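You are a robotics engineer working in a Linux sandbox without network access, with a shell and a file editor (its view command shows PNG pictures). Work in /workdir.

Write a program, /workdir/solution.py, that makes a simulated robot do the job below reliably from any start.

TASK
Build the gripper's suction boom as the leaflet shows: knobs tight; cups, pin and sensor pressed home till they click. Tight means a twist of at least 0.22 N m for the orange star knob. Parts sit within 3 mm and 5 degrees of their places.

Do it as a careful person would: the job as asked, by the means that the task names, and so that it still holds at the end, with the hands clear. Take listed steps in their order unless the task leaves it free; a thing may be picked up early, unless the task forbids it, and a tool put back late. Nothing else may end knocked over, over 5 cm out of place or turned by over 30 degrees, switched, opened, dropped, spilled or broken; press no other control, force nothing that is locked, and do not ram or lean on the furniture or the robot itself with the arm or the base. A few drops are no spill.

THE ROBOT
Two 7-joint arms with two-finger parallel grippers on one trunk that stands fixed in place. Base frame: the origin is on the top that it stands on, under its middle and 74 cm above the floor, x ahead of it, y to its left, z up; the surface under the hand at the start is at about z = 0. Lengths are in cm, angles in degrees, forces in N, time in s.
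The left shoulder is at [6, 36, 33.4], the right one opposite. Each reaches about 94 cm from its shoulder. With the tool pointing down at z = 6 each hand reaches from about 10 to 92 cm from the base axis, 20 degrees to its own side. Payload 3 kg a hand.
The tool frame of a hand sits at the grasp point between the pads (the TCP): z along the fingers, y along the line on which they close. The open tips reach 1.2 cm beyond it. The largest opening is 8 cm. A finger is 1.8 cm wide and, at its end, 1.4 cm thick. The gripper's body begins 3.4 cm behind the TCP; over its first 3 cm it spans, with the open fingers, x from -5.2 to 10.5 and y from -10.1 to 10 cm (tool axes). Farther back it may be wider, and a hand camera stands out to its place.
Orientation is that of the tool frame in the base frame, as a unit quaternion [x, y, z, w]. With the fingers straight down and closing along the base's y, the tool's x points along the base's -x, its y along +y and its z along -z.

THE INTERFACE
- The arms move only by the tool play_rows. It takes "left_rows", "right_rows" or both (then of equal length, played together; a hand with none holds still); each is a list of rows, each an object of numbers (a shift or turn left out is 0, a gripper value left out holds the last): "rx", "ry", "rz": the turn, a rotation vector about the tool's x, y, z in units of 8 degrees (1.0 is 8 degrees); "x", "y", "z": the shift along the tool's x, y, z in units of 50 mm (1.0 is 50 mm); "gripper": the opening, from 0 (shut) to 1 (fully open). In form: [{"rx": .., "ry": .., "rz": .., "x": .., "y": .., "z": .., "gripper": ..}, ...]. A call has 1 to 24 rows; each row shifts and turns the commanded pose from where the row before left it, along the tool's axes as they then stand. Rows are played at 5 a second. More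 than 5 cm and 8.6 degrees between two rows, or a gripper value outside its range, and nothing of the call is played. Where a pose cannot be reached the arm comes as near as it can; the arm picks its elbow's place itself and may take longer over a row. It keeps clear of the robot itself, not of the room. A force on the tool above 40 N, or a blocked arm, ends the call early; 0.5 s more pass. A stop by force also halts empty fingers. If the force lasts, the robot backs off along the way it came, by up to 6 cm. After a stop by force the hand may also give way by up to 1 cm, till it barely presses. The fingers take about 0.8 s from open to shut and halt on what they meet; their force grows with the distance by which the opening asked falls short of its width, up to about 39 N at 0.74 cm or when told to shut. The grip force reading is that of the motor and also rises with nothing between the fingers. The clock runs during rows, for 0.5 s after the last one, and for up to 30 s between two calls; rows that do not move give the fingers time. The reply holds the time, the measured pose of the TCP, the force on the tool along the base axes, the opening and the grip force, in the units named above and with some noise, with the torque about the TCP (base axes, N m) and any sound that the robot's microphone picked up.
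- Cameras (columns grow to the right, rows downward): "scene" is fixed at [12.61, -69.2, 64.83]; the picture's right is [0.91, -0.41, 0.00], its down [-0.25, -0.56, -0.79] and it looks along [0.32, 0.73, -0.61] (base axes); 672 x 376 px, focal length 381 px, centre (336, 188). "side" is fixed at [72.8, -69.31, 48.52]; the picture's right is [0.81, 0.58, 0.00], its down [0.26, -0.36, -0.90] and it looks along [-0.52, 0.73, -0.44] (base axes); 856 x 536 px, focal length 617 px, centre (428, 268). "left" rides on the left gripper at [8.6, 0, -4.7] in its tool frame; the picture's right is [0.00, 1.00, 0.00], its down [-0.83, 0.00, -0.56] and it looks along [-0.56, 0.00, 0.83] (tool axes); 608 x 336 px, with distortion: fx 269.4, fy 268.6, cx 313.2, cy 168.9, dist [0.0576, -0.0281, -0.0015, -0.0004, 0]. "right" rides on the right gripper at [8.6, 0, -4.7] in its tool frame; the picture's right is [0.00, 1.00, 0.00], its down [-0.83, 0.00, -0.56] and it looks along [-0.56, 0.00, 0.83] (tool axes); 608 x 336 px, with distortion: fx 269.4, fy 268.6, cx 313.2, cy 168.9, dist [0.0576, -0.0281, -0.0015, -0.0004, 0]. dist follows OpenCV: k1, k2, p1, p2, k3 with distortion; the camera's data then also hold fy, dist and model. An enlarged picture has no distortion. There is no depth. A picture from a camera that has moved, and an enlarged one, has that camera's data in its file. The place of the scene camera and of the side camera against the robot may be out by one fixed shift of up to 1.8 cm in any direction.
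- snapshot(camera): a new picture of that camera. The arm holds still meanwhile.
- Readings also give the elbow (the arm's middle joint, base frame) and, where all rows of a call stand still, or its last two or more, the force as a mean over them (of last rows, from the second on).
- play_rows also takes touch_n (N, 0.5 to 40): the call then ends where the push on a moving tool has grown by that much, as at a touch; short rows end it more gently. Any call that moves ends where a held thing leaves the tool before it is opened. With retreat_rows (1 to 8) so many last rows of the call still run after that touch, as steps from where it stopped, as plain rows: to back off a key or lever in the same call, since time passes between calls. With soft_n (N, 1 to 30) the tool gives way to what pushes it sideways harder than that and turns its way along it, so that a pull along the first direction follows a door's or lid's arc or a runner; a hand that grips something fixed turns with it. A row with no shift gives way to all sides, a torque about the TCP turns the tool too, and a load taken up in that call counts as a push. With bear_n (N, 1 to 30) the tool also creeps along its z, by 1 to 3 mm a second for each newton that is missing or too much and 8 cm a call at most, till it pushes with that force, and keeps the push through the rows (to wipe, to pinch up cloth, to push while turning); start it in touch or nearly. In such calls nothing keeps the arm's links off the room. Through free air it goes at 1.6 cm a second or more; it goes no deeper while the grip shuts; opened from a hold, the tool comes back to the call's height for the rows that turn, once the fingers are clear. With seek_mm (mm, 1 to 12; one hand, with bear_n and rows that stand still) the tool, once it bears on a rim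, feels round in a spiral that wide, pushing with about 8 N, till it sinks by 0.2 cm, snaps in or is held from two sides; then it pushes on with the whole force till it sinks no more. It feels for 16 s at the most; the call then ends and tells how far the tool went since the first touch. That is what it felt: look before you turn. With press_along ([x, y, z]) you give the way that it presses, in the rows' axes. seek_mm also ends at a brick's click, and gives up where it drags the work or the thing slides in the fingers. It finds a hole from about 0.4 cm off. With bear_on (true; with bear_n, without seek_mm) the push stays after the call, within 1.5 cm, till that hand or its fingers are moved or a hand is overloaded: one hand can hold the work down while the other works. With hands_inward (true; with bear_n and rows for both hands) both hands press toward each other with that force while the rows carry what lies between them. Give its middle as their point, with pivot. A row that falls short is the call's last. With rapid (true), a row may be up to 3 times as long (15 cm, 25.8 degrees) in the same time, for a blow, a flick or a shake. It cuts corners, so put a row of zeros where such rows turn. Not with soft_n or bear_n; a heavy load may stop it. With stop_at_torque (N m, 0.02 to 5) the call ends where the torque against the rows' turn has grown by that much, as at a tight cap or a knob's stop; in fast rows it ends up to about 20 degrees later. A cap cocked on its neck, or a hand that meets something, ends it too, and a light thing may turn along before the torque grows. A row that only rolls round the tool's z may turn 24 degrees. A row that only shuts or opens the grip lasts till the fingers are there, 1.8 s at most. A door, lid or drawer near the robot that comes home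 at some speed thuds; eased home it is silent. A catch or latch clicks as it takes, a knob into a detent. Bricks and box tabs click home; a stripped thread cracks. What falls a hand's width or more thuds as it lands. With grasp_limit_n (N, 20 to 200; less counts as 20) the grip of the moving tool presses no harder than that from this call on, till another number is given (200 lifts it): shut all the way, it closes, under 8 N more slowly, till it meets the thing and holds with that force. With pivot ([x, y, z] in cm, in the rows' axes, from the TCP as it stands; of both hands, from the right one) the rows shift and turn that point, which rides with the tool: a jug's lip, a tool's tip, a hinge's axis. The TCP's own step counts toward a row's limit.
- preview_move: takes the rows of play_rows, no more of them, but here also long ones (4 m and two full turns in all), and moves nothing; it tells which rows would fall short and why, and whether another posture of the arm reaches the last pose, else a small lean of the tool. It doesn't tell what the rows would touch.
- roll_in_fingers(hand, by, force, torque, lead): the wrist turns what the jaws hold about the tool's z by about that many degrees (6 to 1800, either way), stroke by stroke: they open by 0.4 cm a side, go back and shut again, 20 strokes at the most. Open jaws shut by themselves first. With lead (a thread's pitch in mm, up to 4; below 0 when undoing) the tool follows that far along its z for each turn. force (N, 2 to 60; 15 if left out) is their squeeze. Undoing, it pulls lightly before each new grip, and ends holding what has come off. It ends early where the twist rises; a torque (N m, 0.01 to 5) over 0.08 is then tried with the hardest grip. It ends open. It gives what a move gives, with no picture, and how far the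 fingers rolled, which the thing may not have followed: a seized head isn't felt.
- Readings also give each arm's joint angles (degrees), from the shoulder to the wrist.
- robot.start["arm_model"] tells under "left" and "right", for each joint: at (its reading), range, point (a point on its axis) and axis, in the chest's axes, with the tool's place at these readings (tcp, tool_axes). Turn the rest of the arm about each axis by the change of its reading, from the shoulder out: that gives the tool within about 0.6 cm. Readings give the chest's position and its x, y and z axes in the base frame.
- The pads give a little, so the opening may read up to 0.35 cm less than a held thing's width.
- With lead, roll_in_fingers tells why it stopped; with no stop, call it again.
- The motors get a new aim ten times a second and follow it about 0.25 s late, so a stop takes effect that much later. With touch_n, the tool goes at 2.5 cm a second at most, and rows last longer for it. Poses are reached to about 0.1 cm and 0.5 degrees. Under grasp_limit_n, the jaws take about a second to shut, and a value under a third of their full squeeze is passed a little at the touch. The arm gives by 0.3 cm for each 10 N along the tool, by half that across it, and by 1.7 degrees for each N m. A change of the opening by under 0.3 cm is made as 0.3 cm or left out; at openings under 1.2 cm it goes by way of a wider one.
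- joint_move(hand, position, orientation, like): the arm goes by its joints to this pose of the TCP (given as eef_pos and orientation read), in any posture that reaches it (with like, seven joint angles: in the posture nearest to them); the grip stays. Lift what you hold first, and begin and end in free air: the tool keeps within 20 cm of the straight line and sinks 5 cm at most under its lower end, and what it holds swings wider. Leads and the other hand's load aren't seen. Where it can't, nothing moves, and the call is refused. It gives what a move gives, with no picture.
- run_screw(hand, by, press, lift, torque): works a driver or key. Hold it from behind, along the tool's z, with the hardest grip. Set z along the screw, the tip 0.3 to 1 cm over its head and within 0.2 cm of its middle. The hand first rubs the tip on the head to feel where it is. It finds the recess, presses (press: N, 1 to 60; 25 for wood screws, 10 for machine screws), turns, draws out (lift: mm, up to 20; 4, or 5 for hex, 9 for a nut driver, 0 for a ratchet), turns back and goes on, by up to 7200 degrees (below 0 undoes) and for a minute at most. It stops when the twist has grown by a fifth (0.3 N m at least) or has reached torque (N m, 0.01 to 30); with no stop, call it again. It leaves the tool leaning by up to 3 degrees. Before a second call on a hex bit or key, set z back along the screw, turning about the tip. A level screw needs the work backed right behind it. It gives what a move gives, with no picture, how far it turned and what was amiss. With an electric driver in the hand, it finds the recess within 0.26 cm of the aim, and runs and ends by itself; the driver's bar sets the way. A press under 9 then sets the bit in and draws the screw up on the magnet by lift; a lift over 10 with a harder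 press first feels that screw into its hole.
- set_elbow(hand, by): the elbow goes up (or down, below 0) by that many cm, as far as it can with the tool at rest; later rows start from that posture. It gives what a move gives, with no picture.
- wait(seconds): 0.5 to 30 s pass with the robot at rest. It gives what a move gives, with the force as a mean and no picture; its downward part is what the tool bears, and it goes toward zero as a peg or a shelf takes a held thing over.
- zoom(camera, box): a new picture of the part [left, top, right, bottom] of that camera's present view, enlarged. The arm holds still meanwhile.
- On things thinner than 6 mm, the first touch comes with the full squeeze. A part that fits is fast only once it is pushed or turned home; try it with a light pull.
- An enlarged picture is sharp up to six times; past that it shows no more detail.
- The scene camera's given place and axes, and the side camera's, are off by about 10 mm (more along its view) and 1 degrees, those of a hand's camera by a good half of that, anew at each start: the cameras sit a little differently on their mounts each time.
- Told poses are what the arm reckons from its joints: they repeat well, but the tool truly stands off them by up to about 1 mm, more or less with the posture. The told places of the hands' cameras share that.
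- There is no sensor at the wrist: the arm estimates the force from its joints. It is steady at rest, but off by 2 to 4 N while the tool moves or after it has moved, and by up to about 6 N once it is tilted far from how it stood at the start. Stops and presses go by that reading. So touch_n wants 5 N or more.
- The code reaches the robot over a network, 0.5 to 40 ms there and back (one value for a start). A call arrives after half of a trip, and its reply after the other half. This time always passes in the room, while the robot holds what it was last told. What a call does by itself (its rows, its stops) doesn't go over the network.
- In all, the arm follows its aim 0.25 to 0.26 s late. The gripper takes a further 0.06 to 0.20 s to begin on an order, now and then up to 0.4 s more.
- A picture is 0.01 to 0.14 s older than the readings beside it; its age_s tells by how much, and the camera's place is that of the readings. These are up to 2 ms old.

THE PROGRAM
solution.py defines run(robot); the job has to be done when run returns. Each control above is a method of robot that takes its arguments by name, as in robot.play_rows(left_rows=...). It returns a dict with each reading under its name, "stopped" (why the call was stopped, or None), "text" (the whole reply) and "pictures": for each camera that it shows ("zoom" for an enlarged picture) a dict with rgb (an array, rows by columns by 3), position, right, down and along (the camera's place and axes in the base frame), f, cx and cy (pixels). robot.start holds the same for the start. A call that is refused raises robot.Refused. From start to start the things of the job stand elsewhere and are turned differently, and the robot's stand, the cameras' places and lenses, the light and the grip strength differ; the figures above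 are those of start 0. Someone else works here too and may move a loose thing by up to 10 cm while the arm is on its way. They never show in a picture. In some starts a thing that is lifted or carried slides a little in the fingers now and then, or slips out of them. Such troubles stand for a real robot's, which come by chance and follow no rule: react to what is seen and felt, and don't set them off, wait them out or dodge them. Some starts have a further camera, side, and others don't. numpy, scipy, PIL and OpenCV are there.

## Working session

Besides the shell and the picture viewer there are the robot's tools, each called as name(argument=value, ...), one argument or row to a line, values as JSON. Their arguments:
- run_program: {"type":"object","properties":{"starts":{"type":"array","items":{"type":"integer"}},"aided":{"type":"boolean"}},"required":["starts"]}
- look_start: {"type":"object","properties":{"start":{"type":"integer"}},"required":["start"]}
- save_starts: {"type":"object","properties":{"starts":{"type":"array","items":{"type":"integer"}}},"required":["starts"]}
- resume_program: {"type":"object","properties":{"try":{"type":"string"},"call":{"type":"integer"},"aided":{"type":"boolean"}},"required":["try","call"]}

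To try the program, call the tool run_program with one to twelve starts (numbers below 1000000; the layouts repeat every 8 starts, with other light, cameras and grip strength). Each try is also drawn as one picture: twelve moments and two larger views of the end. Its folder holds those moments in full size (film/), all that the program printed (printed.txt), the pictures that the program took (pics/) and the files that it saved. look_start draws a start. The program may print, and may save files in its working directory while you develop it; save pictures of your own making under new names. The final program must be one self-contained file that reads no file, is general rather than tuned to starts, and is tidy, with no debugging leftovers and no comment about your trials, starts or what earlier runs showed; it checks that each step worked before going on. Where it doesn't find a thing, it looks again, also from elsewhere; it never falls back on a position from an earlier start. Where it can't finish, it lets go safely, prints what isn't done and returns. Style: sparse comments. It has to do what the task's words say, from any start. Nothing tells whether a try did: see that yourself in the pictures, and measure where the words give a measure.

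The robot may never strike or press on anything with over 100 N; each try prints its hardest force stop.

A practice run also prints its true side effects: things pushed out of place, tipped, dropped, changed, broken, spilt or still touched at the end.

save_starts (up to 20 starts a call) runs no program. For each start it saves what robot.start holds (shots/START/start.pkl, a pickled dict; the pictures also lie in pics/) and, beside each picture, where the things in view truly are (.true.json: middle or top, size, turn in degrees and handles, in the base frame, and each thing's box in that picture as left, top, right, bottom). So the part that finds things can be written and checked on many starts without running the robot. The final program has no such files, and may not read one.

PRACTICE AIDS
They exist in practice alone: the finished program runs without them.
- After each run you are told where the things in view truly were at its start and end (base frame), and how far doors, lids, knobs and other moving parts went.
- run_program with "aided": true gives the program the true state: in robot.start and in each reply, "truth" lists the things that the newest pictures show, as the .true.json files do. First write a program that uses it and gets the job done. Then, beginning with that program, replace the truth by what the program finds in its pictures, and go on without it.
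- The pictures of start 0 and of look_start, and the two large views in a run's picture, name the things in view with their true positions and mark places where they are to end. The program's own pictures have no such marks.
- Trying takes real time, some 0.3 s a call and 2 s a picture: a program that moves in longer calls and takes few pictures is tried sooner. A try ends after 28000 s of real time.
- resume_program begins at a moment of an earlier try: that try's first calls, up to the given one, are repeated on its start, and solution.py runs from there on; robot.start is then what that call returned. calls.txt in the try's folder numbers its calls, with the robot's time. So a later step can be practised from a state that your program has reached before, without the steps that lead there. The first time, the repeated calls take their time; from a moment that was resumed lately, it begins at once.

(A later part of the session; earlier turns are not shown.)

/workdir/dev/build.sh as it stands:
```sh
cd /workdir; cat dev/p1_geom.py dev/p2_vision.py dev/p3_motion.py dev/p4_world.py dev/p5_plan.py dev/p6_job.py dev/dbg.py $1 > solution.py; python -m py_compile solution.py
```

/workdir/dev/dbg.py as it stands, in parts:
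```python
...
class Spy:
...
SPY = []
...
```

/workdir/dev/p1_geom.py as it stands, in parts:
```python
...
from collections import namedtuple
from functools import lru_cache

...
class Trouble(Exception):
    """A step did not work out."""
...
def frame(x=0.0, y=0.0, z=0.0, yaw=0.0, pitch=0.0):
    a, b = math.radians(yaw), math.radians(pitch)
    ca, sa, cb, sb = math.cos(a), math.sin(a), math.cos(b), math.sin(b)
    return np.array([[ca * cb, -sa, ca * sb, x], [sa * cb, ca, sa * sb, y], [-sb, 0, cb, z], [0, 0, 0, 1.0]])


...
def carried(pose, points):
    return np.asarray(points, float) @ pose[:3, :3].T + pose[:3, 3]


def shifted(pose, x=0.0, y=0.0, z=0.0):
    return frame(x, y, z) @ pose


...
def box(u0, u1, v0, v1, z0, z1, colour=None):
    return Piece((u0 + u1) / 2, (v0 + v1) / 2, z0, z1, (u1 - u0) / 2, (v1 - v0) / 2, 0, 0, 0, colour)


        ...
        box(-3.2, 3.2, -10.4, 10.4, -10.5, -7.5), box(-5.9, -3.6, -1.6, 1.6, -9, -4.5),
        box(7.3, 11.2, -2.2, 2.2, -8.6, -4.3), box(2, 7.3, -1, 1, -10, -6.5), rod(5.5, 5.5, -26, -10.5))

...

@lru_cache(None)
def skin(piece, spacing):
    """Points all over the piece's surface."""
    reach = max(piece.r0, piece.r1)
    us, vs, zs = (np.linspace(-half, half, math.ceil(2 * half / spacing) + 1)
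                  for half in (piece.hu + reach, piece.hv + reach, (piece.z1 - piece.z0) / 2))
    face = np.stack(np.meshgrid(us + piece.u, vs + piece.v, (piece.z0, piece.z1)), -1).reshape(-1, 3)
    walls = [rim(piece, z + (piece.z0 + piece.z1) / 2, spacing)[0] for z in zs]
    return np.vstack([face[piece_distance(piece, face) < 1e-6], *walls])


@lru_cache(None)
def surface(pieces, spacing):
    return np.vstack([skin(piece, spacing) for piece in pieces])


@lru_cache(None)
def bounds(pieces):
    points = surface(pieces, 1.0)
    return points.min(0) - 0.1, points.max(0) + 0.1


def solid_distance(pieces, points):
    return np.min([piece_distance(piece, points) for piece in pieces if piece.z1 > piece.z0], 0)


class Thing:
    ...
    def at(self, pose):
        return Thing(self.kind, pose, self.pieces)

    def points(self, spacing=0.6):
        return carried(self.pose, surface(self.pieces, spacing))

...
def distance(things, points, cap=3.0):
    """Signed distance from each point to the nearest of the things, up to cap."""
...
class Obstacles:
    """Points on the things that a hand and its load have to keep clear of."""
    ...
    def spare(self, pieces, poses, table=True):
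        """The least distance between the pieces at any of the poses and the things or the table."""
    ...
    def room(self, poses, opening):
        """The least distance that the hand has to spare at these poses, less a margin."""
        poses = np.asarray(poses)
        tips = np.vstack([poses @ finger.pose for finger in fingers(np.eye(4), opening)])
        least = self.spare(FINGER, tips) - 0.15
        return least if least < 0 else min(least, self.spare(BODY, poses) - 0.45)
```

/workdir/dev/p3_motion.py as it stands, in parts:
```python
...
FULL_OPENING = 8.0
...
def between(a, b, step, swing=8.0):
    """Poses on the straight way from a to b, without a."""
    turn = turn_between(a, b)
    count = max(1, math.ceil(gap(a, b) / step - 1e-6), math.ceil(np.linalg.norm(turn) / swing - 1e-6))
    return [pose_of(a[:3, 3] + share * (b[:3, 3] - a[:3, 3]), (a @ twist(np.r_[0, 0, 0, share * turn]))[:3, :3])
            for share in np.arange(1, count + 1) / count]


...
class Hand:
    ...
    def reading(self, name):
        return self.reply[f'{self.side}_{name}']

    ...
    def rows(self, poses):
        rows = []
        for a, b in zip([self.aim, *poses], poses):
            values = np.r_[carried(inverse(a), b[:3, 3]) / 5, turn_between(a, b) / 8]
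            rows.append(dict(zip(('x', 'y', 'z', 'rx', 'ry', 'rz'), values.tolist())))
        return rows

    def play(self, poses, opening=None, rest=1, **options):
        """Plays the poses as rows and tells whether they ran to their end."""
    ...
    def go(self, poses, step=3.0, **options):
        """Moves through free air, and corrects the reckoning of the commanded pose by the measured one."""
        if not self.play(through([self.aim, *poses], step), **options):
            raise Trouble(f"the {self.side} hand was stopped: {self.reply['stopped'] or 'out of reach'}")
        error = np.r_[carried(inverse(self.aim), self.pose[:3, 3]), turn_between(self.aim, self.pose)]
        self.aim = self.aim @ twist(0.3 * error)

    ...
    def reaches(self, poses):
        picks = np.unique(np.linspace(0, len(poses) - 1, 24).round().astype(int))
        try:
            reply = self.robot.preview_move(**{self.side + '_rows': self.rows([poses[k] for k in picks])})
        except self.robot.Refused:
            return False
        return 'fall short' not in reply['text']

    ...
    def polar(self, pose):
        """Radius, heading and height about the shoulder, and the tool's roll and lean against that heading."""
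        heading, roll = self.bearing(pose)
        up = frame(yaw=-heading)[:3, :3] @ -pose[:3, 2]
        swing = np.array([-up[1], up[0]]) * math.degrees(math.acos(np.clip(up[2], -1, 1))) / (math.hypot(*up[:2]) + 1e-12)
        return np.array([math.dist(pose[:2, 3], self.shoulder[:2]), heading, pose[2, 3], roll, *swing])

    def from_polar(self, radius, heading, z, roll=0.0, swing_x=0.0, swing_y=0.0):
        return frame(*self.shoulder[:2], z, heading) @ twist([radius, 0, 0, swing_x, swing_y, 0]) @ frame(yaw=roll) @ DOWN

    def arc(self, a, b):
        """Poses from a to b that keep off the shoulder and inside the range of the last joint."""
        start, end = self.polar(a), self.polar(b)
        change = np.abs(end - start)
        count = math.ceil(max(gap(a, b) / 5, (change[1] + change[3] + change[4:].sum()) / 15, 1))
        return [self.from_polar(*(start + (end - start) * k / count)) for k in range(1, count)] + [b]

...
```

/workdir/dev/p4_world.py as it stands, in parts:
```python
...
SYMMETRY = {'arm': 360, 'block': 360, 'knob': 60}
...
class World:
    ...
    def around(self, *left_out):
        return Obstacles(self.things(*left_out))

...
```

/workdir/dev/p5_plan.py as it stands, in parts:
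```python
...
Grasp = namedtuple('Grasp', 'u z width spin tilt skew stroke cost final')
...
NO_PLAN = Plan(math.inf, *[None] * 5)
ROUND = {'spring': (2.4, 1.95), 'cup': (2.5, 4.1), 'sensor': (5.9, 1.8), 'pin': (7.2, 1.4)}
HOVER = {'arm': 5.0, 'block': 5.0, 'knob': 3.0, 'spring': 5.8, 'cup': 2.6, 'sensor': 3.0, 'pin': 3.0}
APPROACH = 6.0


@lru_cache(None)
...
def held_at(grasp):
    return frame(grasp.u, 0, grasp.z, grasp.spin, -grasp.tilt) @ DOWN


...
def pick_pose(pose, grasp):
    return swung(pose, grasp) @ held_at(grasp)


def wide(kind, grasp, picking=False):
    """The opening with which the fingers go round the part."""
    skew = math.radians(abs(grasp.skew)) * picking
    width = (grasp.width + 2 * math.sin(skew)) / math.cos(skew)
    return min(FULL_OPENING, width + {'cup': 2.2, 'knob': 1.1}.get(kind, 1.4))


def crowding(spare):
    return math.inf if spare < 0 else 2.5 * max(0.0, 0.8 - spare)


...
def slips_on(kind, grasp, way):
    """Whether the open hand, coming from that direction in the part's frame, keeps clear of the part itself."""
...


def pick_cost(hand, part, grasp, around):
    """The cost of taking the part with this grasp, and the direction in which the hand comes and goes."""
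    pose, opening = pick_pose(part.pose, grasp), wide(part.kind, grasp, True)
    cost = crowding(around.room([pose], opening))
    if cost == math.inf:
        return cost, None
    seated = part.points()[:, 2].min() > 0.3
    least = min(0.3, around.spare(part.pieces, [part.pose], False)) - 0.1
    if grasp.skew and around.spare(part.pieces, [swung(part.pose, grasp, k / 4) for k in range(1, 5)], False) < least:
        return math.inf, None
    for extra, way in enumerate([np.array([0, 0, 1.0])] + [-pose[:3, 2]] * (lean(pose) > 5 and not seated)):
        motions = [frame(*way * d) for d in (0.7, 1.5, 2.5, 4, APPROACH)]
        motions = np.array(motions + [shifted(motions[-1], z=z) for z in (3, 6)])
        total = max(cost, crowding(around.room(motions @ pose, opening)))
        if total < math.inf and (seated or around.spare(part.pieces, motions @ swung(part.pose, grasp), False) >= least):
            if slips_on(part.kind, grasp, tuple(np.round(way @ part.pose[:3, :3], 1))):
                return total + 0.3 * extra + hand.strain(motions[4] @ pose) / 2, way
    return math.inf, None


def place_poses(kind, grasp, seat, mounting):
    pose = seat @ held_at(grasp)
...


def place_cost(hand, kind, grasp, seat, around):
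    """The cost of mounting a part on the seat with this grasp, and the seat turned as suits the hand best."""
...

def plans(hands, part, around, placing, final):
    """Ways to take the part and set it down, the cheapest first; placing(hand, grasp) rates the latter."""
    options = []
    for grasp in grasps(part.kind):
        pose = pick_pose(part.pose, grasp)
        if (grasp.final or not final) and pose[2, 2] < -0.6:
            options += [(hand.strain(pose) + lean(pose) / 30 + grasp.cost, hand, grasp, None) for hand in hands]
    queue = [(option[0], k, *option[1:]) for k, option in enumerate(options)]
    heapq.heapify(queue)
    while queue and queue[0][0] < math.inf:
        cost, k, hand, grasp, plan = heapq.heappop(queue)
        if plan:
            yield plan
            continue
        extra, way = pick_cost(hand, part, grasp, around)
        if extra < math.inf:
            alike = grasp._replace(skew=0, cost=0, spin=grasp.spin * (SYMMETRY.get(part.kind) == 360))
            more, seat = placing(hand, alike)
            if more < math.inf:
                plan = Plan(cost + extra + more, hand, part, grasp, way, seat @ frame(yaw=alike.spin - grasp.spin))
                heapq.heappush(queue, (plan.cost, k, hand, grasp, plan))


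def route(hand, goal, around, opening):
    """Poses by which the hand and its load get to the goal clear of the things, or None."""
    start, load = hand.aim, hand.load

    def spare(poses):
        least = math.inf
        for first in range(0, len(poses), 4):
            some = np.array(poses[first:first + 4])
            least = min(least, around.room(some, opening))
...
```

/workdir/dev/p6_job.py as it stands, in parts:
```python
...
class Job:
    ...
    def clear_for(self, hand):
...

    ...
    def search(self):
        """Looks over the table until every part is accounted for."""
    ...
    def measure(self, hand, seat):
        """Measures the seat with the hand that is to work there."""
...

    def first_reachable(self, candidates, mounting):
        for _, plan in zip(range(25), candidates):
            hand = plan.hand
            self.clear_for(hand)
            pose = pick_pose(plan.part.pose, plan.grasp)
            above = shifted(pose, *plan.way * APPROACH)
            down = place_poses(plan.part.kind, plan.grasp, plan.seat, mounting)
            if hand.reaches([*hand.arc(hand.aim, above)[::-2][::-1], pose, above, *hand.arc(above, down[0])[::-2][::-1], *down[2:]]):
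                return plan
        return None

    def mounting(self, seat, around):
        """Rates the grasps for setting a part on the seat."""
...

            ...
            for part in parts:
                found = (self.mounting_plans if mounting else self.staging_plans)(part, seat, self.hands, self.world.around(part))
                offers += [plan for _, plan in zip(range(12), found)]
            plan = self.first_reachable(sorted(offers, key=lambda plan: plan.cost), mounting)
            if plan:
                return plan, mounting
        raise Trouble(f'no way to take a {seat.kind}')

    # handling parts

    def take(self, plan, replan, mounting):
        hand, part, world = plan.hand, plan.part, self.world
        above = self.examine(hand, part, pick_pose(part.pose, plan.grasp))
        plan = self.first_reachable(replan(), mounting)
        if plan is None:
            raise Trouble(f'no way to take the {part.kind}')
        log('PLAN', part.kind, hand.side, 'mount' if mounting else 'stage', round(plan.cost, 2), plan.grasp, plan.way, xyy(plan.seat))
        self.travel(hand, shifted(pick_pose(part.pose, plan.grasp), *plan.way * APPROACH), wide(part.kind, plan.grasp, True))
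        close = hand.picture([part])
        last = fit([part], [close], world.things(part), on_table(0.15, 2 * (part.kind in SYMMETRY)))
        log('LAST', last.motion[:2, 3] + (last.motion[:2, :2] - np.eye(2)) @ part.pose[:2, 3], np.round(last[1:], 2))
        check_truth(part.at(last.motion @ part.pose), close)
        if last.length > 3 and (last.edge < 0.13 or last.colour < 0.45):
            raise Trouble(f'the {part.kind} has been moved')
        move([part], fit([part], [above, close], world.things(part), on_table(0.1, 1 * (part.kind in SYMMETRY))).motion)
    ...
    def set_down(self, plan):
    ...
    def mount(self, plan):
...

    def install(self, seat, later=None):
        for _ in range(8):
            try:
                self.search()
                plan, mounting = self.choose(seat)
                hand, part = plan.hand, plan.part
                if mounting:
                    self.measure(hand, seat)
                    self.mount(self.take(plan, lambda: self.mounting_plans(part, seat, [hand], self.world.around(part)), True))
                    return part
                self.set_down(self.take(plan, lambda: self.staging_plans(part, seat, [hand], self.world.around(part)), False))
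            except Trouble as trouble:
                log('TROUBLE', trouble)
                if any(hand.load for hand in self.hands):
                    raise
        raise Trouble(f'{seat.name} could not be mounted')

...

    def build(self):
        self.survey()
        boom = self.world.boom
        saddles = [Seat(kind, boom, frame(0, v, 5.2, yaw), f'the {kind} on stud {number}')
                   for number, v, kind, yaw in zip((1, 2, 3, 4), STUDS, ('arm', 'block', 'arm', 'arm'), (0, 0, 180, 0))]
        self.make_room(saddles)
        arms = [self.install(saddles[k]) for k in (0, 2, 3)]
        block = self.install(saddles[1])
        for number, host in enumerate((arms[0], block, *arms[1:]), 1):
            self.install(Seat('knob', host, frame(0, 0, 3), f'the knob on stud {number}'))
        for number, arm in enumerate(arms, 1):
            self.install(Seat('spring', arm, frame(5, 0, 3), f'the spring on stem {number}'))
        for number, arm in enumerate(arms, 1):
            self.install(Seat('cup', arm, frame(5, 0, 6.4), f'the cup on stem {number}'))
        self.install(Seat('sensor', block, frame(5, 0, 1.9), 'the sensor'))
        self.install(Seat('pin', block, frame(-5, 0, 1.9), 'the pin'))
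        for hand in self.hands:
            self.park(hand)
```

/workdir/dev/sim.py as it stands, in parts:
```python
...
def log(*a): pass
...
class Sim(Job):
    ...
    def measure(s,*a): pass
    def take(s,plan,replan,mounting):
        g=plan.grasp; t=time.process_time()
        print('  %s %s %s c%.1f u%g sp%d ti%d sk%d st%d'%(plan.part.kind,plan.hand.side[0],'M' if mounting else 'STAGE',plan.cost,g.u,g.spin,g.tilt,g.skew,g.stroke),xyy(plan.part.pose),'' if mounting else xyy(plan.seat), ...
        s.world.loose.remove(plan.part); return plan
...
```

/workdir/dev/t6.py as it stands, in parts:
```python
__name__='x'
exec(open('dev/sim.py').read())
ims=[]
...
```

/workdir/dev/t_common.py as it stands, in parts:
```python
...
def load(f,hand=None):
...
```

```bash
cd /workdir; python - <<'E'
s=open('dev/p5_plan.py').read()
a=s.index("@lru_cache(None)\ndef grasps"); b=s.index("@lru_cache(None)\ndef held_at")
s=s[:a]+'''@lru_cache(None)
def grasps(kind):
    result, spins = [], range(0, 360, 15)
    for tilt in (0, -12, 12, -24, 24, -35, 35, -45):
        if kind == 'block':
            result += [Grasp(u, 2.6 if u else 3.2, 3.6, spin, tilt, skew, 0, abs(u) / 8 + abs(skew) / 15, True)
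                       for u in (0, -3.5, 3.5, -5.3, 5.3) for spin in (0, 180) for skew in (0, -15, 15, -30, 30)]
        elif kind == 'knob':
            ways = [(2.3, 0, 0, False), (2.8, 0, 0.5, False)] if tilt else [(2.3, 180, 0, True), (2.3, 120, 0.4, True),
                                                                           (2.3, 60, 1.4, True), (2.8, 0, 0.5, False)]
            result += [Grasp(0, z, 2.97, spin, tilt, skew, stroke, cost + abs(skew) / 40, final)
                       for spin in spins[::4] for skew in (0, -10, 10, -20, 20) for z, stroke, cost, final in ways]
        elif kind == 'arm':
            result += [Grasp(5, 5.0, 1.2, spin, tilt, 0, 0, 0, not spin) for spin in spins]
        else:
            result += [Grasp(0, *ROUND[kind], spin, tilt, 0, 0, 0, True) for spin in spins]
    return result


# Shut fingers pressed on top of the block, to drag it.
PRESSES = [Grasp(u, 3 + 1.5 * math.cos(math.radians(37 - abs(tilt))), 0, spin, tilt, 0, 0, abs(u) / 4, False)
           for u in (0, -1.8, 1.8) for spin in range(0, 360, 15) for tilt in (0, -12, 12, -24)]


'''+s[b:]
s=s.replace("""    skew = math.radians(abs(grasp.skew)) * picking
    width = (grasp.width + 2 * math.sin(skew)) / math.cos(skew)
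    return min(FULL_OPENING, width + {'cup': 2.2, 'knob': 1.1}.get(kind, 1.4))""","""    skew = math.radians(abs(grasp.skew)) * picking * (kind == 'block')
    width = (grasp.width + 2 * math.sin(skew)) / math.cos(skew)
    return width and width + {'cup': 2.2, 'knob': 1.2}.get(kind, 1.4)""")
s=s.replace("            if slips_on(","            if not grasp.width or slips_on(")
s=s.replace("def plans(hands, part, around, placing, final):","def plans(hands, part, around, placing, choice):")
s=s.replace("    for grasp in grasps(part.kind):\n        pose = pick_pose(part.pose, grasp)\n        if (grasp.final or not final) and pose[2, 2] < -0.6:","    for grasp in choice:\n        pose = pick_pose(part.pose, grasp)\n        if pose[2, 2] < -0.6:")
a=s.index("def route(")
s=s[:a]+'''class Planner:
    """Plans how a part gets onto a seat: at once, or by way of a better spot on the table."""

    def __init__(self, hands, world, part, seat, later=None):
        self.hands, self.boom, self.part = hands, world.boom, part
        self.around = world.around(part)
        self.later = later or self.around
        self.final = [grasp for grasp in grasps(part.kind) if grasp.final]
        self.mounting = lru_cache(None)(lambda hand, grasp: place_cost(hand, part.kind, grasp, seat, self.later))

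    def direct(self, hands):
        return plans(hands, self.part, self.later, self.mounting, self.final)

    def onward(self, pose):
        square = [grasp for grasp in self.final if not grasp.skew or self.part.kind != 'block']
        return DETOUR + next(plans(self.hands, self.part.at(pose), self.later, self.mounting, square), NO_PLAN).cost

    @cached_property
    def spots(self):
        """Free places on the table, and the cost of getting there and on to the seat."""
        part = self.part
        grid = carried(self.boom.pose, np.mgrid[-18:21:2, -34:41:2, 0:1].reshape(3, -1).T)
        things = list({*self.around.things, *self.later.things})
        free = distance(things, grid[:, None] + np.outer((1, 4, 7, 10), (0, 0, 1)), 14.0).min(1)
        free -= 1 + np.abs(part.at(frame()).points()[:, :2]).max()
        away = np.linalg.norm(grid - part.pose[:3, 3], axis=1)
        costs = np.where((free > 1.5) & (away > 2), away / 20 + 0.4 * np.maximum(0, 5 - free), math.inf)
        chosen, result = [], []
        for k in np.argsort(costs):
            if costs[k] < math.inf and len(chosen) < 8 and all(math.dist(grid[k], spot) > 6 for spot in chosen):
                chosen.append(grid[k])
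                for turn in range(0, 360, 30):
                    if turn == 0 or SYMMETRY.get(part.kind) == 360:
                        onward = self.onward(frame(*grid[k], turn))
                    result.append((costs[k] + onward, frame(*grid[k], turn)))
        return sorted(result, key=lambda spot: spot[0])

    @cached_property
    def slides(self):
        """Places to which the part can be dragged, and the cost of getting on to the seat."""
        part, result = self.part, []
        least = min(0.4, self.around.spare(part.pieces, [part.pose], False)) - 0.1
        for turn in range(0, 360, 20):
            for length in (2, 4, 6, 8):
                goal = part.pose @ frame(*carried(frame(yaw=turn), (length, 0, 0)))
                if self.around.spare(part.pieces, between(part.pose, goal, 0.7), False) < least:
                    break
                result.append((length / 10 + self.onward(goal), goal))
        return sorted(result, key=lambda spot: spot[0])

    def placing(self, hand, grasp):
        best = (math.inf, None)
        for cost, goal in self.spots if grasp.width else self.slides:
            if cost >= best[0]:
                break
            if grasp.width:
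                poses = place_poses(self.part.kind, grasp, goal, False)
            else:
                poses = [pose @ held_at(grasp) for pose in (*between(self.part.pose, goal, 1.5), shifted(goal, z=3))]
            cost += max(map(hand.strain, poses))
            if cost < best[0]:
                cost += crowding(self.around.room(poses, wide(self.part.kind, grasp)))
            if cost < best[0]:
                best = (cost, goal)
        return best

    def indirect(self, hands):
        choice = grasps(self.part.kind) + PRESSES * (self.part.kind == 'block')
        return plans(hands, self.part, self.around, lru_cache(None)(self.placing), choice)


'''+s[a:]
s=s.replace("APPROACH = 6.0\n","APPROACH = 6.0\nDETOUR = 1.0\n")
open('dev/p5_plan.py','w').write(s)
s=open('dev/p1_geom.py').read()
s=s.replace("from functools import lru_cache","from functools import cached_property, lru_cache\nfrom itertools import islice")
s=s.replace("box(7.3, 11.2, -2.2, 2.2, -8.6, -4.3),","box(7, 11.2, -2.2, 2.2, -8.6, -4.5), box(9, 10.7, -2.2, 2.2, -4.5, -3.5),\n       ")
open('dev/p1_geom.py','w').write(s)

s=open('dev/p6_job.py').read()
a=s.index("    def first_reachable"); b=s.index("    # handling parts")
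s=s[:a]+'''    def first_reachable(self, offers):
        for plan in islice(offers, 25):
            hand = plan.hand
            self.clear_for(hand)
            pose = pick_pose(plan.part.pose, plan.grasp)
            above = shifted(pose, *plan.way * APPROACH)
            down = place_poses(plan.part.kind, plan.grasp, plan.seat, plan.seat[2, 3] > 1)
            if hand.reaches([*hand.arc(hand.aim, above)[::-2][::-1], pose, above, *hand.arc(above, down[0])[::-2][::-1], *down[2:]]):
                return plan
        return None

    def offers(self, parts, seat, hands, patient):
        """Plans for any of the parts, the cheapest first; detours come last unless patient."""
        planners = [Planner(self.hands, self.world, part, seat) for part in parts]

        def merged(method):
            return heapq.merge(*(islice(method(planner, hands), 15) for planner in planners), key=lambda plan: plan.cost)

        direct = list(merged(Planner.direct))
        easy = [plan for plan in direct if plan.cost < 4.5 or not patient]
        yield from easy[:12]
        yield from heapq.merge(direct[len(easy):], merged(Planner.indirect), key=lambda plan: plan.cost)

'''+s[b:]
s=s.replace("def take(self, plan, replan, mounting):","def take(self, plan, replan):").replace("self.first_reachable(replan(), mounting)","self.first_reachable(replan())")
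s=s.replace("'mount' if mounting else 'stage'","'mount' if plan.seat[2, 3] > 1 else 'stage'")
a=s.index("    def install("); b=s.index("    def build")
s=s[:a]+'''    def install(self, seat):
        for attempt in range(8):
            try:
                self.search()
                parts = [thing for thing in self.world.loose if thing.kind == seat.kind]
                plan = self.first_reachable(self.offers(parts, seat.host.pose @ seat.offset, self.hands, attempt < 3))
                if plan is None:
                    raise Trouble(f'no way to take a {seat.kind}')
                hand, part = plan.hand, plan.part
                if plan.seat[2, 3] > 1:
                    self.measure(hand, seat)
                    self.mount(self.take(plan, lambda: Planner(self.hands, self.world, part, seat.host.pose @ seat.offset).direct([hand])))
                    return part
                self.set_down(self.take(plan, lambda: Planner(self.hands, self.world, part, seat.host.pose @ seat.offset).indirect([hand])))
            except Trouble as trouble:
                log('TROUBLE', trouble)
                if any(hand.load for hand in self.hands):
                    raise
        raise Trouble(f'{seat.name} could not be mounted')

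    def make_room(self, saddles):
        """Moves those knobs and springs aside that the arms and the block would shut in."""
        world = self.world
        coming = [Thing(seat.kind, seat.host.pose @ seat.offset) for seat in saddles]
        coming += [Thing('knob', shifted(host.pose, z=3)) for host in coming]
        for part in 2 * [thing for thing in world.loose if thing.kind in ('knob', 'spring')]:
            def planner():
                later = [thing for thing in world.things(part) if thing.kind not in ('arm', 'block')] + coming
                return Planner(self.hands, world, part, shifted(coming[2].pose, z=6), Obstacles(later))

            if part in world.loose and next(planner().direct(self.hands), NO_PLAN).cost > 4:
                plan = self.first_reachable(planner().indirect(self.hands))
                try:
                    if plan:
                        self.set_down(self.take(plan, lambda: planner().indirect([plan.hand])))
                except Trouble as trouble:
                    log('TROUBLE', trouble)

'''+s[b:]
open('dev/p6_job.py','w').write(s)
s=open('dev/sim.py').read()
s=s.replace("def take(s,plan,replan,mounting):\n","def take(s,plan,replan):\n        mounting=plan.seat[2,3]>1\n").replace("'M' if mounting else 'STAGE'","'M' if mounting else 'STAGE' if g.width else 'DRAG'").replace("plan.cost>3 or","plan.cost>3.5 or")
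open('dev/sim.py','w').write(s)
E
export OMP_NUM_THREADS=1 OPENBLAS_NUM_THREADS=1; (timeout 500 python -u dev/sim.py 0 0 1 2 3 > tmp/s0.txt 2>&1 & timeout 500 python -u dev/sim.py 0 4 5 6 7 > tmp/s1.txt 2>&1; wait); cat tmp/s0.txt tmp/s1.txt
```

```text
L 0 16
  knob r STAGE c2.5 u0 sp120 ti12 sk0 st0 [38.1 -1.1 50. ] [42. -1. 30.] 1s
  knob l STAGE c3.1 u0 sp180 ti12 sk-10 st0 [38.9 16.4 30. ] [50. 29. 90.] 1s
  arm l STAGE c4.3 u5 sp45 ti-35 sk0 st0 [27.2 30.4  2. ] [ 28.  43. -30.] 0s
  block l DRAG c18.2 u-1.8 sp90 ti-24 sk0 st0 [ 26.  -28.3  -1. ] [ 20.4 -26.1  -1. ] 2s
  block l M c4.4 u0 sp180 ti12 sk0 st0 [ 20.4 -26.1  -1. ]  0s
  total 7s
L 1 16
  knob l STAGE c4.5 u0 sp0 ti-12 sk0 st0 [39.1 33.3 20. ] [  39.   12. -120.] 1s
  knob l STAGE c6.1 u0 sp0 ti-12 sk10 st0 [29.1 15.1 -7. ] [ 39.  20. -30.] 1s
  knob l STAGE c6.4 u0 sp300 ti-35 sk0 st0 [32.4 31.9 50. ] [ 43.  50. 120.] 1s
  knob l STAGE c4.9 u0 sp180 ti12 sk0 st0 [32.4  5.8 -1. ] [ 39.   6. 120.] 1s
  arm l M c5.3 u5 sp0 ti-45 sk0 st0 [24.5 48.1 11. ]  1s
  arm l M c3.9 u5 sp0 ti-45 sk0 st0 [ 9.7 51.7 -8. ]  0s
  block l DRAG c7.2 u0 sp270 ti-12 sk0 st0 [ 24.  -10.5 -24. ] [ 16.7  -7.2 -24. ] 2s
  block r M c4.4 u0 sp180 ti-12 sk0 st0 [ 16.7  -7.2 -24. ]  0s
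  knob r M c4.1 u0 sp60 ti0 sk0 st60 [ 39.  20. -30.]  0s
  total 7s
L 2 16
  knob l STAGE c4.3 u0 sp180 ti12 sk0 st0 [36.7  9.4 -3. ] [42. 27.  0.] 1s
  knob r STAGE c4.1 u0 sp0 ti-24 sk0 st0 [36.6 -7.3 -6. ] [44. -7. 30.] 1s
  FAILED the block on stud 2 could not be mounted
  total 18s
L 3 16
  knob l STAGE c4.5 u0 sp300 ti-24 sk20 st0 [35.3 24.3 30. ] [46. 47. 30.] 0s
  arm l STAGE c4.2 u5 sp45 ti-24 sk0 st0 [28.  40.6 -3. ] [22. 53.  0.] 0s
  block l M c4.4 u0 sp180 ti12 sk15 st0 [ 15.3 -15.1 -15. ]  1s
  total 3s
L 4 16
  knob l STAGE c3.4 u0 sp180 ti12 sk0 st0 [38.1 16.6 10. ] [ 50.  42. 150.] 1s
  knob l STAGE c3.3 u0 sp180 ti-12 sk0 st0 [41.2 22.8  2. ] [ 42.  48. 150.] 0s
  knob r STAGE c4.3 u0 sp0 ti-24 sk0 st0 [33.9 -1.9  3. ] [44. -2. 90.] 0s
  arm l STAGE c5.0 u5 sp30 ti-35 sk0 st0 [23.6 38.4 -6. ] [ 14.  14. -60.] 1s
  block l DRAG c7.0 u0 sp270 ti-12 sk0 st0 [ 26.1 -22.2 -21. ] [ 26.5 -20.2 -21. ] 5s
  block r M c5.0 u-5.3 sp180 ti-45 sk0 st0 [ 26.5 -20.2 -21. ]  5s
  total 16s
L 5 16
  knob l STAGE c5.3 u0 sp0 ti-24 sk-10 st0 [37.1 -4.5 27. ] [  18.    7. -120.] 1s
  arm l STAGE c5.3 u5 sp270 ti-35 sk0 st0 [15.7 20.6 31. ] [ 46.  33. -60.] 0s
  FAILED the block on stud 2 could not be mounted
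  total 14s
L 6 16
  knob l STAGE c5.4 u0 sp300 ti-12 sk20 st0 [34.1 -3.4 36. ] [ 42. -15. -90.] 0s
  knob r STAGE c4.6 u0 sp120 ti0 sk10 st180 [39.9 -6.1 28. ] [ 18.   7. -90.] 1s
  arm l M c3.8 u5 sp0 ti-24 sk0 st0 [ 15.5  20.6 -33. ]  0s
  block r DRAG c9.8 u1.8 sp300 ti-24 sk0 st0 [ 32.3 -33.4   2. ] [ 34.4 -36.8   2. ] 1s
  block l M c6.0 u3.5 sp180 ti-12 sk0 st0 [ 34.4 -36.8   2. ]  4s
  total 8s
L 7 16
  knob l STAGE c4.3 u0 sp300 ti-24 sk10 st0 [33.6 14.2 49. ] [ 44.  13. -30.] 0s
  knob l STAGE c4.0 u0 sp180 ti12 sk-10 st0 [36.4  7.8 23. ] [42.  1. 30.] 0s
  knob l STAGE c3.1 u0 sp180 ti12 sk0 st0 [36.8 -7.4  4. ] [46. -7. 60.] 0s
  arm r STAGE c7.2 u5 sp165 ti12 sk0 st0 [19.4 30.  -1. ] [ 36.  43. -60.] 0s
  FAILED the block on stud 2 could not be mounted
  total 15s
```

```bash
cd /workdir; python - <<'E'
s=open('dev/p5_plan.py').read()
s=s.replace("""    def onward(self, pose):
        square = [grasp for grasp in self.final if not grasp.skew or self.part.kind != 'block']
        return DETOUR + next(plans(self.hands, self.part.at(pose), self.later, self.mounting, square), NO_PLAN).cost
""","""    def onward(self, pose, detour=math.inf):
        \"\"\"The cost of getting the part from the pose to the seat, with a further detour at that cost if need be.\"\"\"
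        def placing(hand, grasp):
            cost, seat = self.mounting(hand, grasp)
            return min(cost, detour), seat

        square = [grasp for grasp in self.final if not grasp.skew or self.part.kind != 'block']
        return DETOUR + next(plans(self.hands, self.part.at(pose), self.later, placing, square), NO_PLAN).cost
""")
s=s.replace("length / 10 + self.onward(goal)","length / 10 + self.onward(goal, 5.0)")
open('dev/p5_plan.py','w').write(s)
E
export OMP_NUM_THREADS=1 OPENBLAS_NUM_THREADS=1; (timeout 500 python -u dev/sim.py 0 0 1 2 3 > tmp/s0.txt 2>&1 & timeout 500 python -u dev/sim.py 0 4 5 6 7 > tmp/s1.txt 2>&1; wait); cat tmp/s0.txt tmp/s1.txt | grep -v 'knob . STAGE'
```

```text
L 0 16
  arm l STAGE c4.3 u5 sp45 ti-35 sk0 st0 [27.2 30.4  2. ] [ 28.  43. -30.] 0s
  block l DRAG c18.2 u-1.8 sp90 ti-24 sk0 st0 [ 26.  -28.3  -1. ] [ 20.4 -26.1  -1. ] 2s
  block l M c4.4 u0 sp180 ti12 sk0 st0 [ 20.4 -26.1  -1. ]  0s
  total 7s
L 1 16
  arm l M c5.3 u5 sp0 ti-45 sk0 st0 [24.5 48.1 11. ]  1s
  arm l M c3.9 u5 sp0 ti-45 sk0 st0 [ 9.7 51.7 -8. ]  0s
  block l DRAG c7.2 u0 sp270 ti-12 sk0 st0 [ 24.  -10.5 -24. ] [ 16.7  -7.2 -24. ] 2s
  block r M c4.4 u0 sp180 ti-12 sk0 st0 [ 16.7  -7.2 -24. ]  0s
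  knob r M c4.1 u0 sp60 ti0 sk0 st60 [ 39.  20. -30.]  0s
  total 7s
L 2 16
  block l DRAG c11.4 u1.8 sp240 ti-12 sk0 st0 [ 28.7 -28.5   5. ] [ 32.7 -28.2   5. ] 2s
  block r STAGE c7.1 u5.3 sp0 ti0 sk0 st0 [ 32.7 -28.2   5. ] [16.  9. 90.] 4s
  block l M c1.6 u3.5 sp180 ti-24 sk0 st0 [16.  9. 90.]  0s
  knob r M c3.9 u0 sp180 ti0 sk-20 st60 [38.8  0.6 10. ]  0s
  knob l M c3.9 u0 sp0 ti0 sk-20 st60 [44.  12.4 14. ]  0s
  total 10s
L 3 16
  arm l STAGE c4.2 u5 sp45 ti-24 sk0 st0 [28.  40.6 -3. ] [22. 53.  0.] 0s
  block l M c4.4 u0 sp180 ti12 sk15 st0 [ 15.3 -15.1 -15. ]  1s
  total 3s
L 4 16
  arm l STAGE c5.0 u5 sp30 ti-35 sk0 st0 [23.6 38.4 -6. ] [ 14.  14. -60.] 1s
  block l DRAG c7.0 u0 sp270 ti-12 sk0 st0 [ 26.1 -22.2 -21. ] [ 26.5 -20.2 -21. ] 6s
  block r M c5.0 u-5.3 sp180 ti-45 sk0 st0 [ 26.5 -20.2 -21. ]  5s
  total 17s
L 5 16
  arm l STAGE c5.3 u5 sp270 ti-35 sk0 st0 [15.7 20.6 31. ] [ 46.  33. -60.] 0s
  block l DRAG c17.0 u1.8 sp135 ti-12 sk0 st0 [ 28.1 -38.5  -6. ] [ 30.1 -38.7  -6. ] 2s
  block r STAGE c9.6 u5.3 sp0 ti-12 sk0 st0 [ 30.1 -38.7  -6. ] [  46.   33. -150.] 4s
  block l M c1.0 u0 sp180 ti0 sk0 st0 [  46.   33. -150.]  0s
  knob l M c3.8 u0 sp180 ti0 sk-20 st120 [41.5 12.4  7. ]  0s
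  total 9s
L 6 16
  arm l M c3.8 u5 sp0 ti-24 sk0 st0 [ 15.5  20.6 -33. ]  0s
  block r DRAG c9.8 u1.8 sp300 ti-24 sk0 st0 [ 32.3 -33.4   2. ] [ 34.4 -36.8   2. ] 2s
  block l M c6.0 u3.5 sp180 ti-12 sk0 st0 [ 34.4 -36.8   2. ]  4s
  total 9s
L 7 16
  arm r STAGE c7.2 u5 sp165 ti12 sk0 st0 [19.4 30.  -1. ] [ 36.  43. -60.] 0s
  FAILED the block on stud 2 could not be mounted
  total 16s
```

```bash
cd /workdir; cat > dev/x3.py <<'E'


def run(robot):
    import re
    robot = Spy(robot); SPY.append(robot)
    job = Job(robot); L, R = job.hands
    def to(h, P, **k): h.go(h.arc(h.aim, P), **k)
    def probe(z, roll, sx=0, sy=0):
        poses = [R.from_polar(r, -25, z, roll, sx, sy) for r in range(34, 10, -1)]
        t = robot.r.preview_move(right_rows=R.rows(poses))['text']
        m = re.search(r'row (\d+)', t)
        print('z', z, 'roll', roll, 'lean', sx, sy, 'last good r', 35 - int(m.group(1)) + 1 if 'fall short' in t else 'all', ' '.join(t[t.find('(row'):].split())[:150] if 'fall short' in t else '')
    for roll in (-90, 0, 90):
        to(R, R.from_polar(36, -25, 14, roll))
        for z in (4.3, 10, 20):
            probe(z, roll)
        probe(4.3, roll, 12, 0); probe(4.3, roll, -12, 0); probe(4.3, roll, 0, 12); probe(4.3, roll, 0, 24); probe(7.7, roll, 0, 35)
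    for r in (26, 23, 21, 19, 17):
        ok = R.play(R.arc(R.aim, R.from_polar(r, -25, 6, 90)), rest=2)
        print(r, ok, R.polar(R.pose), R.reading('joint angles'), R.reading('elbow'))
    to(R, R.from_polar(36, -25, 14, 90))
    rep = robot.set_elbow(hand='right', by=-10); R.reply = rep; print(rep['right_elbow'], rep['right_joint angles'])
    probe(4.3, 90); probe(10, 90); probe(20, 90)
    for r in (26, 23, 21, 19, 17):
        ok = R.play(R.arc(R.aim, R.from_polar(r, -25, 6, 90)), rest=2)
        print(r, ok, R.polar(R.pose), R.reading('joint angles'), R.reading('elbow'))
    print(robot.start['arm_model']['right']['range'])
E
sh dev/build.sh dev/x3.py
```

```text
(no output)
```

run_program(
  starts=[3],
  aided=true,
)

```text
start 3: the program ran to its end; ended at 30 s after 43 calls; force stops 0; side effects: none; picture: runs/019_start3/film.png
truly, at the start (base frame, cm): black cup arm middle [30.3, 40.5, 3.7], turned -93.0 degrees; yellow stem spring middle [46.1, 37.7, 1.7], turned -50.0 degrees; black cup arm middle [25.5, 50.2, 3.7], turned -94.0 degrees; yellow stem spring middle [34.1, 46.9, 1.7], turned -63.0 degrees; black cup arm middle [31.4, 58.1, 3.7], turned -64.0 degrees; yellow stem spring middle [40.6, 54.6, 1.7], turned -107.0 degrees; red locator block middle [15.3, -15.1, 1.5], turned -105.0 degrees; blue bellows cup middle [43.0, -9.0, 2.9], turned -90.0 degrees; blue bellows cup middle [43.0, -17.0, 2.9], turned -90.0 degrees; blue bellows cup middle [43.0, -25.0, 2.9], turned -90.0 degrees; tall locating pin middle [26.0, -27.0, 5.6], turned -90.0 degrees; orange-tipped sensor middle [32.0, -27.0, 4.6], turned -90.0 degrees; orange star knob middle [35.3, 24.3, 1.2], turned -90.0 degrees; orange star knob middle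 [42.4, 26.4, 1.2], turned -52.0 degrees; orange star knob middle [45.8, 20.2, 1.2], turned -69.0 degrees; orange star knob middle [46.4, 10.3, 1.2], turned -108.0 degrees
truly, at the end (base frame, cm): black cup arm middle [30.3, 40.5, 3.7], turned -93.0 degrees; yellow stem spring middle [46.1, 37.7, 1.7], turned -50.0 degrees; black cup arm middle [25.5, 50.2, 3.7], turned -94.0 degrees; yellow stem spring middle [34.1, 46.9, 1.7], turned -63.0 degrees; black cup arm middle [31.4, 58.1, 3.7], turned -64.0 degrees; yellow stem spring middle [40.6, 54.6, 1.7], turned -107.0 degrees; red locator block middle [15.3, -15.1, 1.5], turned -105.0 degrees; blue bellows cup middle [43.0, -9.0, 2.9], turned -90.0 degrees; blue bellows cup middle [43.0, -17.0, 2.9], turned -90.0 degrees; blue bellows cup middle [43.0, -25.0, 2.9], turned -90.0 degrees; tall locating pin middle [26.0, -27.0, 5.6], turned -90.0 degrees; orange-tipped sensor middle [32.0, -27.0, 4.6], turned -90.0 degrees; orange star knob middle [35.3, 24.3, 1.2], turned -90.0 degrees; orange star knob middle [42.4, 26.4, 1.2], turned -52.0 degrees; orange star knob middle [45.8, 20.2, 1.2], turned -69.0 degrees; orange star knob middle [46.4, 10.3, 1.2], turned -108.0 degrees
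ees; no clear posture reaches the last pose from here)
z 4.3 roll 90 lean 0 12 last good r 20 (row 16: joint 4 at its end (1 is at the shoulder); short by 0.8 cm and 0.0 degrees; no clear posture reaches the last pose from here)
z 4.3 roll 90 lean 0 24 last good r 18 (row 18: the arm would meet the robot's body; short by 0.4 cm and 0.0 degrees; no clear posture reaches the last pose from here)
z 7.7 roll 90 lean 0 35 last good r 16 (row 20: the arm would meet the robot's body; short by 0.5 cm and 0.0 degrees; no clear posture reaches the last pose from here)
26 True [ 25.98 -24.98   5.97  89.81   0.19  -0.12] [-121.4, -7.8, 115.9, 173.1, 65.0, 7.8, -135.0] [16.4, -33.21, 64.21]
23 False [ 23.7  -24.85   5.9   89.68  -0.16  -0.03] [-94.4, -30.9, 100.7, 173.7, 89.9, 30.1, -146.7] [15.39, -19.11, 59.69]
21 False [ 23.69 -24.96   5.9   89.8   -0.19   0.12] [-94.6, -30.9, 100.7, 173.7, 89.6, 30.2, -146.7] [15.5, -19.09, 59.72]
19 False [ 23.6  -24.86   5.79  89.7   -0.19   0.12] [-95.9, -28.4, 101.5, 173.7, 89.2, 27.7, -146.9] [15.68, -20.4, 60.4]
17 False [ 23.55 -25.1    5.79  89.93  -0.19   0.12] [-96.0, -28.4, 101.4, 173.7, 89.3, 27.7, -147.2] [15.8, -20.5, 60.39]
[18.91, -10.61, 49.39] [-100.1, -60.4, 86.8, 156.9, 74.9, 64.2, -139.4]
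z 4.3 roll 90 lean 0 0 last good r 21 (row 15: the arm would meet the robot's body; short by 0.4 cm and 0.0 degrees; no clear posture reaches the last pose from here)
z 10 roll 90 lean 0 0 last good r 26 (row 10: joint 4 at its end (1 is at the shoulder); short by 0.7 cm and 0.0 degrees; no clear posture reaches the last pose from here)
z 20 roll 90 lean 0 0 last good r 25 (row 11: joint 2, 4 at its end (1 is at the shoulder); short by 0.6 cm and 0.0 degrees; no clear posture reaches the last pose from here)
26 True [ 25.93 -25.03   5.99  89.97   0.19  -0.12] [-92.0, -57.2, 102.2, 170.6, 96.4, 55.8, -146.0] [15.0, -8.81, 48.99]
23 False [ 23.83 -25.     6.01  89.99   0.29  -0.18] [-90.5, -43.8, 100.4, 173.8, 94.3, 43.2, -146.8] [14.3, -13.1, 55.19]
21 False [ 23.67 -24.83   5.89  89.77   0.23  -0.28] [-94.5, -30.7, 100.5, 173.7, 90.3, 30.2, -147.5] [15.52, -19.29, 59.81]
19 False [ 23.64 -24.94   5.88  89.93   0.19  -0.12] [-95.3, -28.9, 100.6, 173.7, 89.6, 28.4, -147.6] [15.61, -20.19, 60.3]
17 False [ 23.53 -24.96   5.77  89.9    0.23  -0.28] [-95.7, -28.9, 101.2, 173.8, 90.3, 28.4, -148.1] [15.71, -20.19, 60.3]
[[-164.0, 164.0], [-99.0, 99.0], [-164.0, 164.0], [6.0, 174.0], [-164.0, 164.0], [-33.0, 179.0], [-209.0, 119.0]]
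```

```bash
cd /workdir; grep '^z' runs/019_start3/printed.txt | head -24 | cut -c1-100; python - <<'E'
import pickle
s=pickle.load(open('/workdir/shots/0/start.pkl','rb'))
for k,v in s['arm_model']['right'].items(): print(k,v)
E
```

```text
z 4.3 roll -90 lean 0 0 last good r 20 (row 16: the arm would meet the robot's body; short by 1.0 cm
z 10 roll -90 lean 0 0 last good r 26 (row 10: joint 4 at its end (1 is at the shoulder); short by 0
z 20 roll -90 lean 0 0 last good r 25 (row 11: joint 2, 4 at its end (1 is at the shoulder); short b
z 4.3 roll -90 lean 12 0 last good r 20 (row 16: the arm would meet the robot's body; short by 1.0 c
z 4.3 roll -90 lean -12 0 last good r 20 (row 16: the arm would meet the robot's body; short by 1.0 
z 4.3 roll -90 lean 0 12 last good r 20 (row 16: joint 4 at its end (1 is at the shoulder); short by
z 4.3 roll -90 lean 0 24 last good r 18 (row 18: the arm would meet the robot's body; short by 0.4 c
z 7.7 roll -90 lean 0 35 last good r 17 (row 19: joint 4 at its end (1 is at the shoulder); short by
z 4.3 roll 0 lean 0 0 last good r 21 (row 15: the arm would meet the robot's body; short by 0.9 cm a
z 10 roll 0 lean 0 0 last good r 26 (row 10: joint 4 at its end (1 is at the shoulder); short by 0.8
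z 20 roll 0 lean 0 0 last good r 26 (row 10: the arm would meet the robot's body; short by 0.8 cm an
z 4.3 roll 0 lean 12 0 last good r 22 (row 14: joint 4 at its end (1 is at the shoulder); short by 0
z 4.3 roll 0 lean -12 0 last good r 21 (row 15: the arm would meet the robot's body; short by 0.9 cm
z 4.3 roll 0 lean 0 12 last good r 20 (row 16: joint 4 at its end (1 is at the shoulder); short by 0
z 4.3 roll 0 lean 0 24 last good r 17 (row 19: the arm would meet the robot's body; short by 1.1 cm 
z 7.7 roll 0 lean 0 35 last good r 12 (row 24: joint 4 at its end (1 is at the shoulder); short by 0
z 4.3 roll 90 lean 0 0 last good r 21 (row 15: the arm would meet the robot's body; short by 0.4 cm 
z 10 roll 90 lean 0 0 last good r 26 (row 10: joint 4 at its end (1 is at the shoulder); short by 0.
z 20 roll 90 lean 0 0 last good r 26 (row 10: the arm would meet the robot's body; short by 0.9 cm a
z 4.3 roll 90 lean 12 0 last good r 20 (row 16: the arm would meet the robot's body; short by 1.0 cm
z 4.3 roll 90 lean -12 0 last good r 20 (row 16: the arm would meet the robot's body; short by 1.3 c
z 4.3 roll 90 lean 0 12 last good r 20 (row 16: joint 4 at its end (1 is at the shoulder); short by 
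z 4.3 roll 90 lean 0 24 last good r 18 (row 18: the arm would meet the robot's body; short by 0.4 cm
z 7.7 roll 90 lean 0 35 last good r 16 (row 20: the arm would meet the robot's body; short by 0.5 cm
at [8.14, 3.5, 5.11, 110.73, -0.33, 65.8, 13.38]
range [[-164.0, 164.0], [-99.0, 99.0], [-164.0, 164.0], [6.0, 174.0], [-164.0, 164.0], [-33.0, 179.0], [-209.0, 119.0]]
point [[6.0, -36.0, 0.0], [6.0, -36.0, 0.0], [7.91, -35.73, 31.54], [15.92, -33.84, 31.04], [53.3, -25.01, 22.82], [53.3, -25.01, 22.82], [61.86, -22.97, 12.11]]
axis [[0.0, 0.0, 1.0], [-0.1415, 0.9899, 0.0], [0.0604, 0.0086, 0.9981], [-0.2289, 0.9734, 0.0054], [0.8873, 0.2109, -0.4102], [-0.2312, 0.9729, 0.0002], [-0.0003, 0.0001, -1.0]]
slides [False, False, False, False, False, False, False]
tcp [61.85, -22.97, 2.11]
tool_axes [[-1.0, 0.0003, 0.0003], [0.0003, 1.0, 0.0001], [-0.0003, 0.0001, -1.0]]
```

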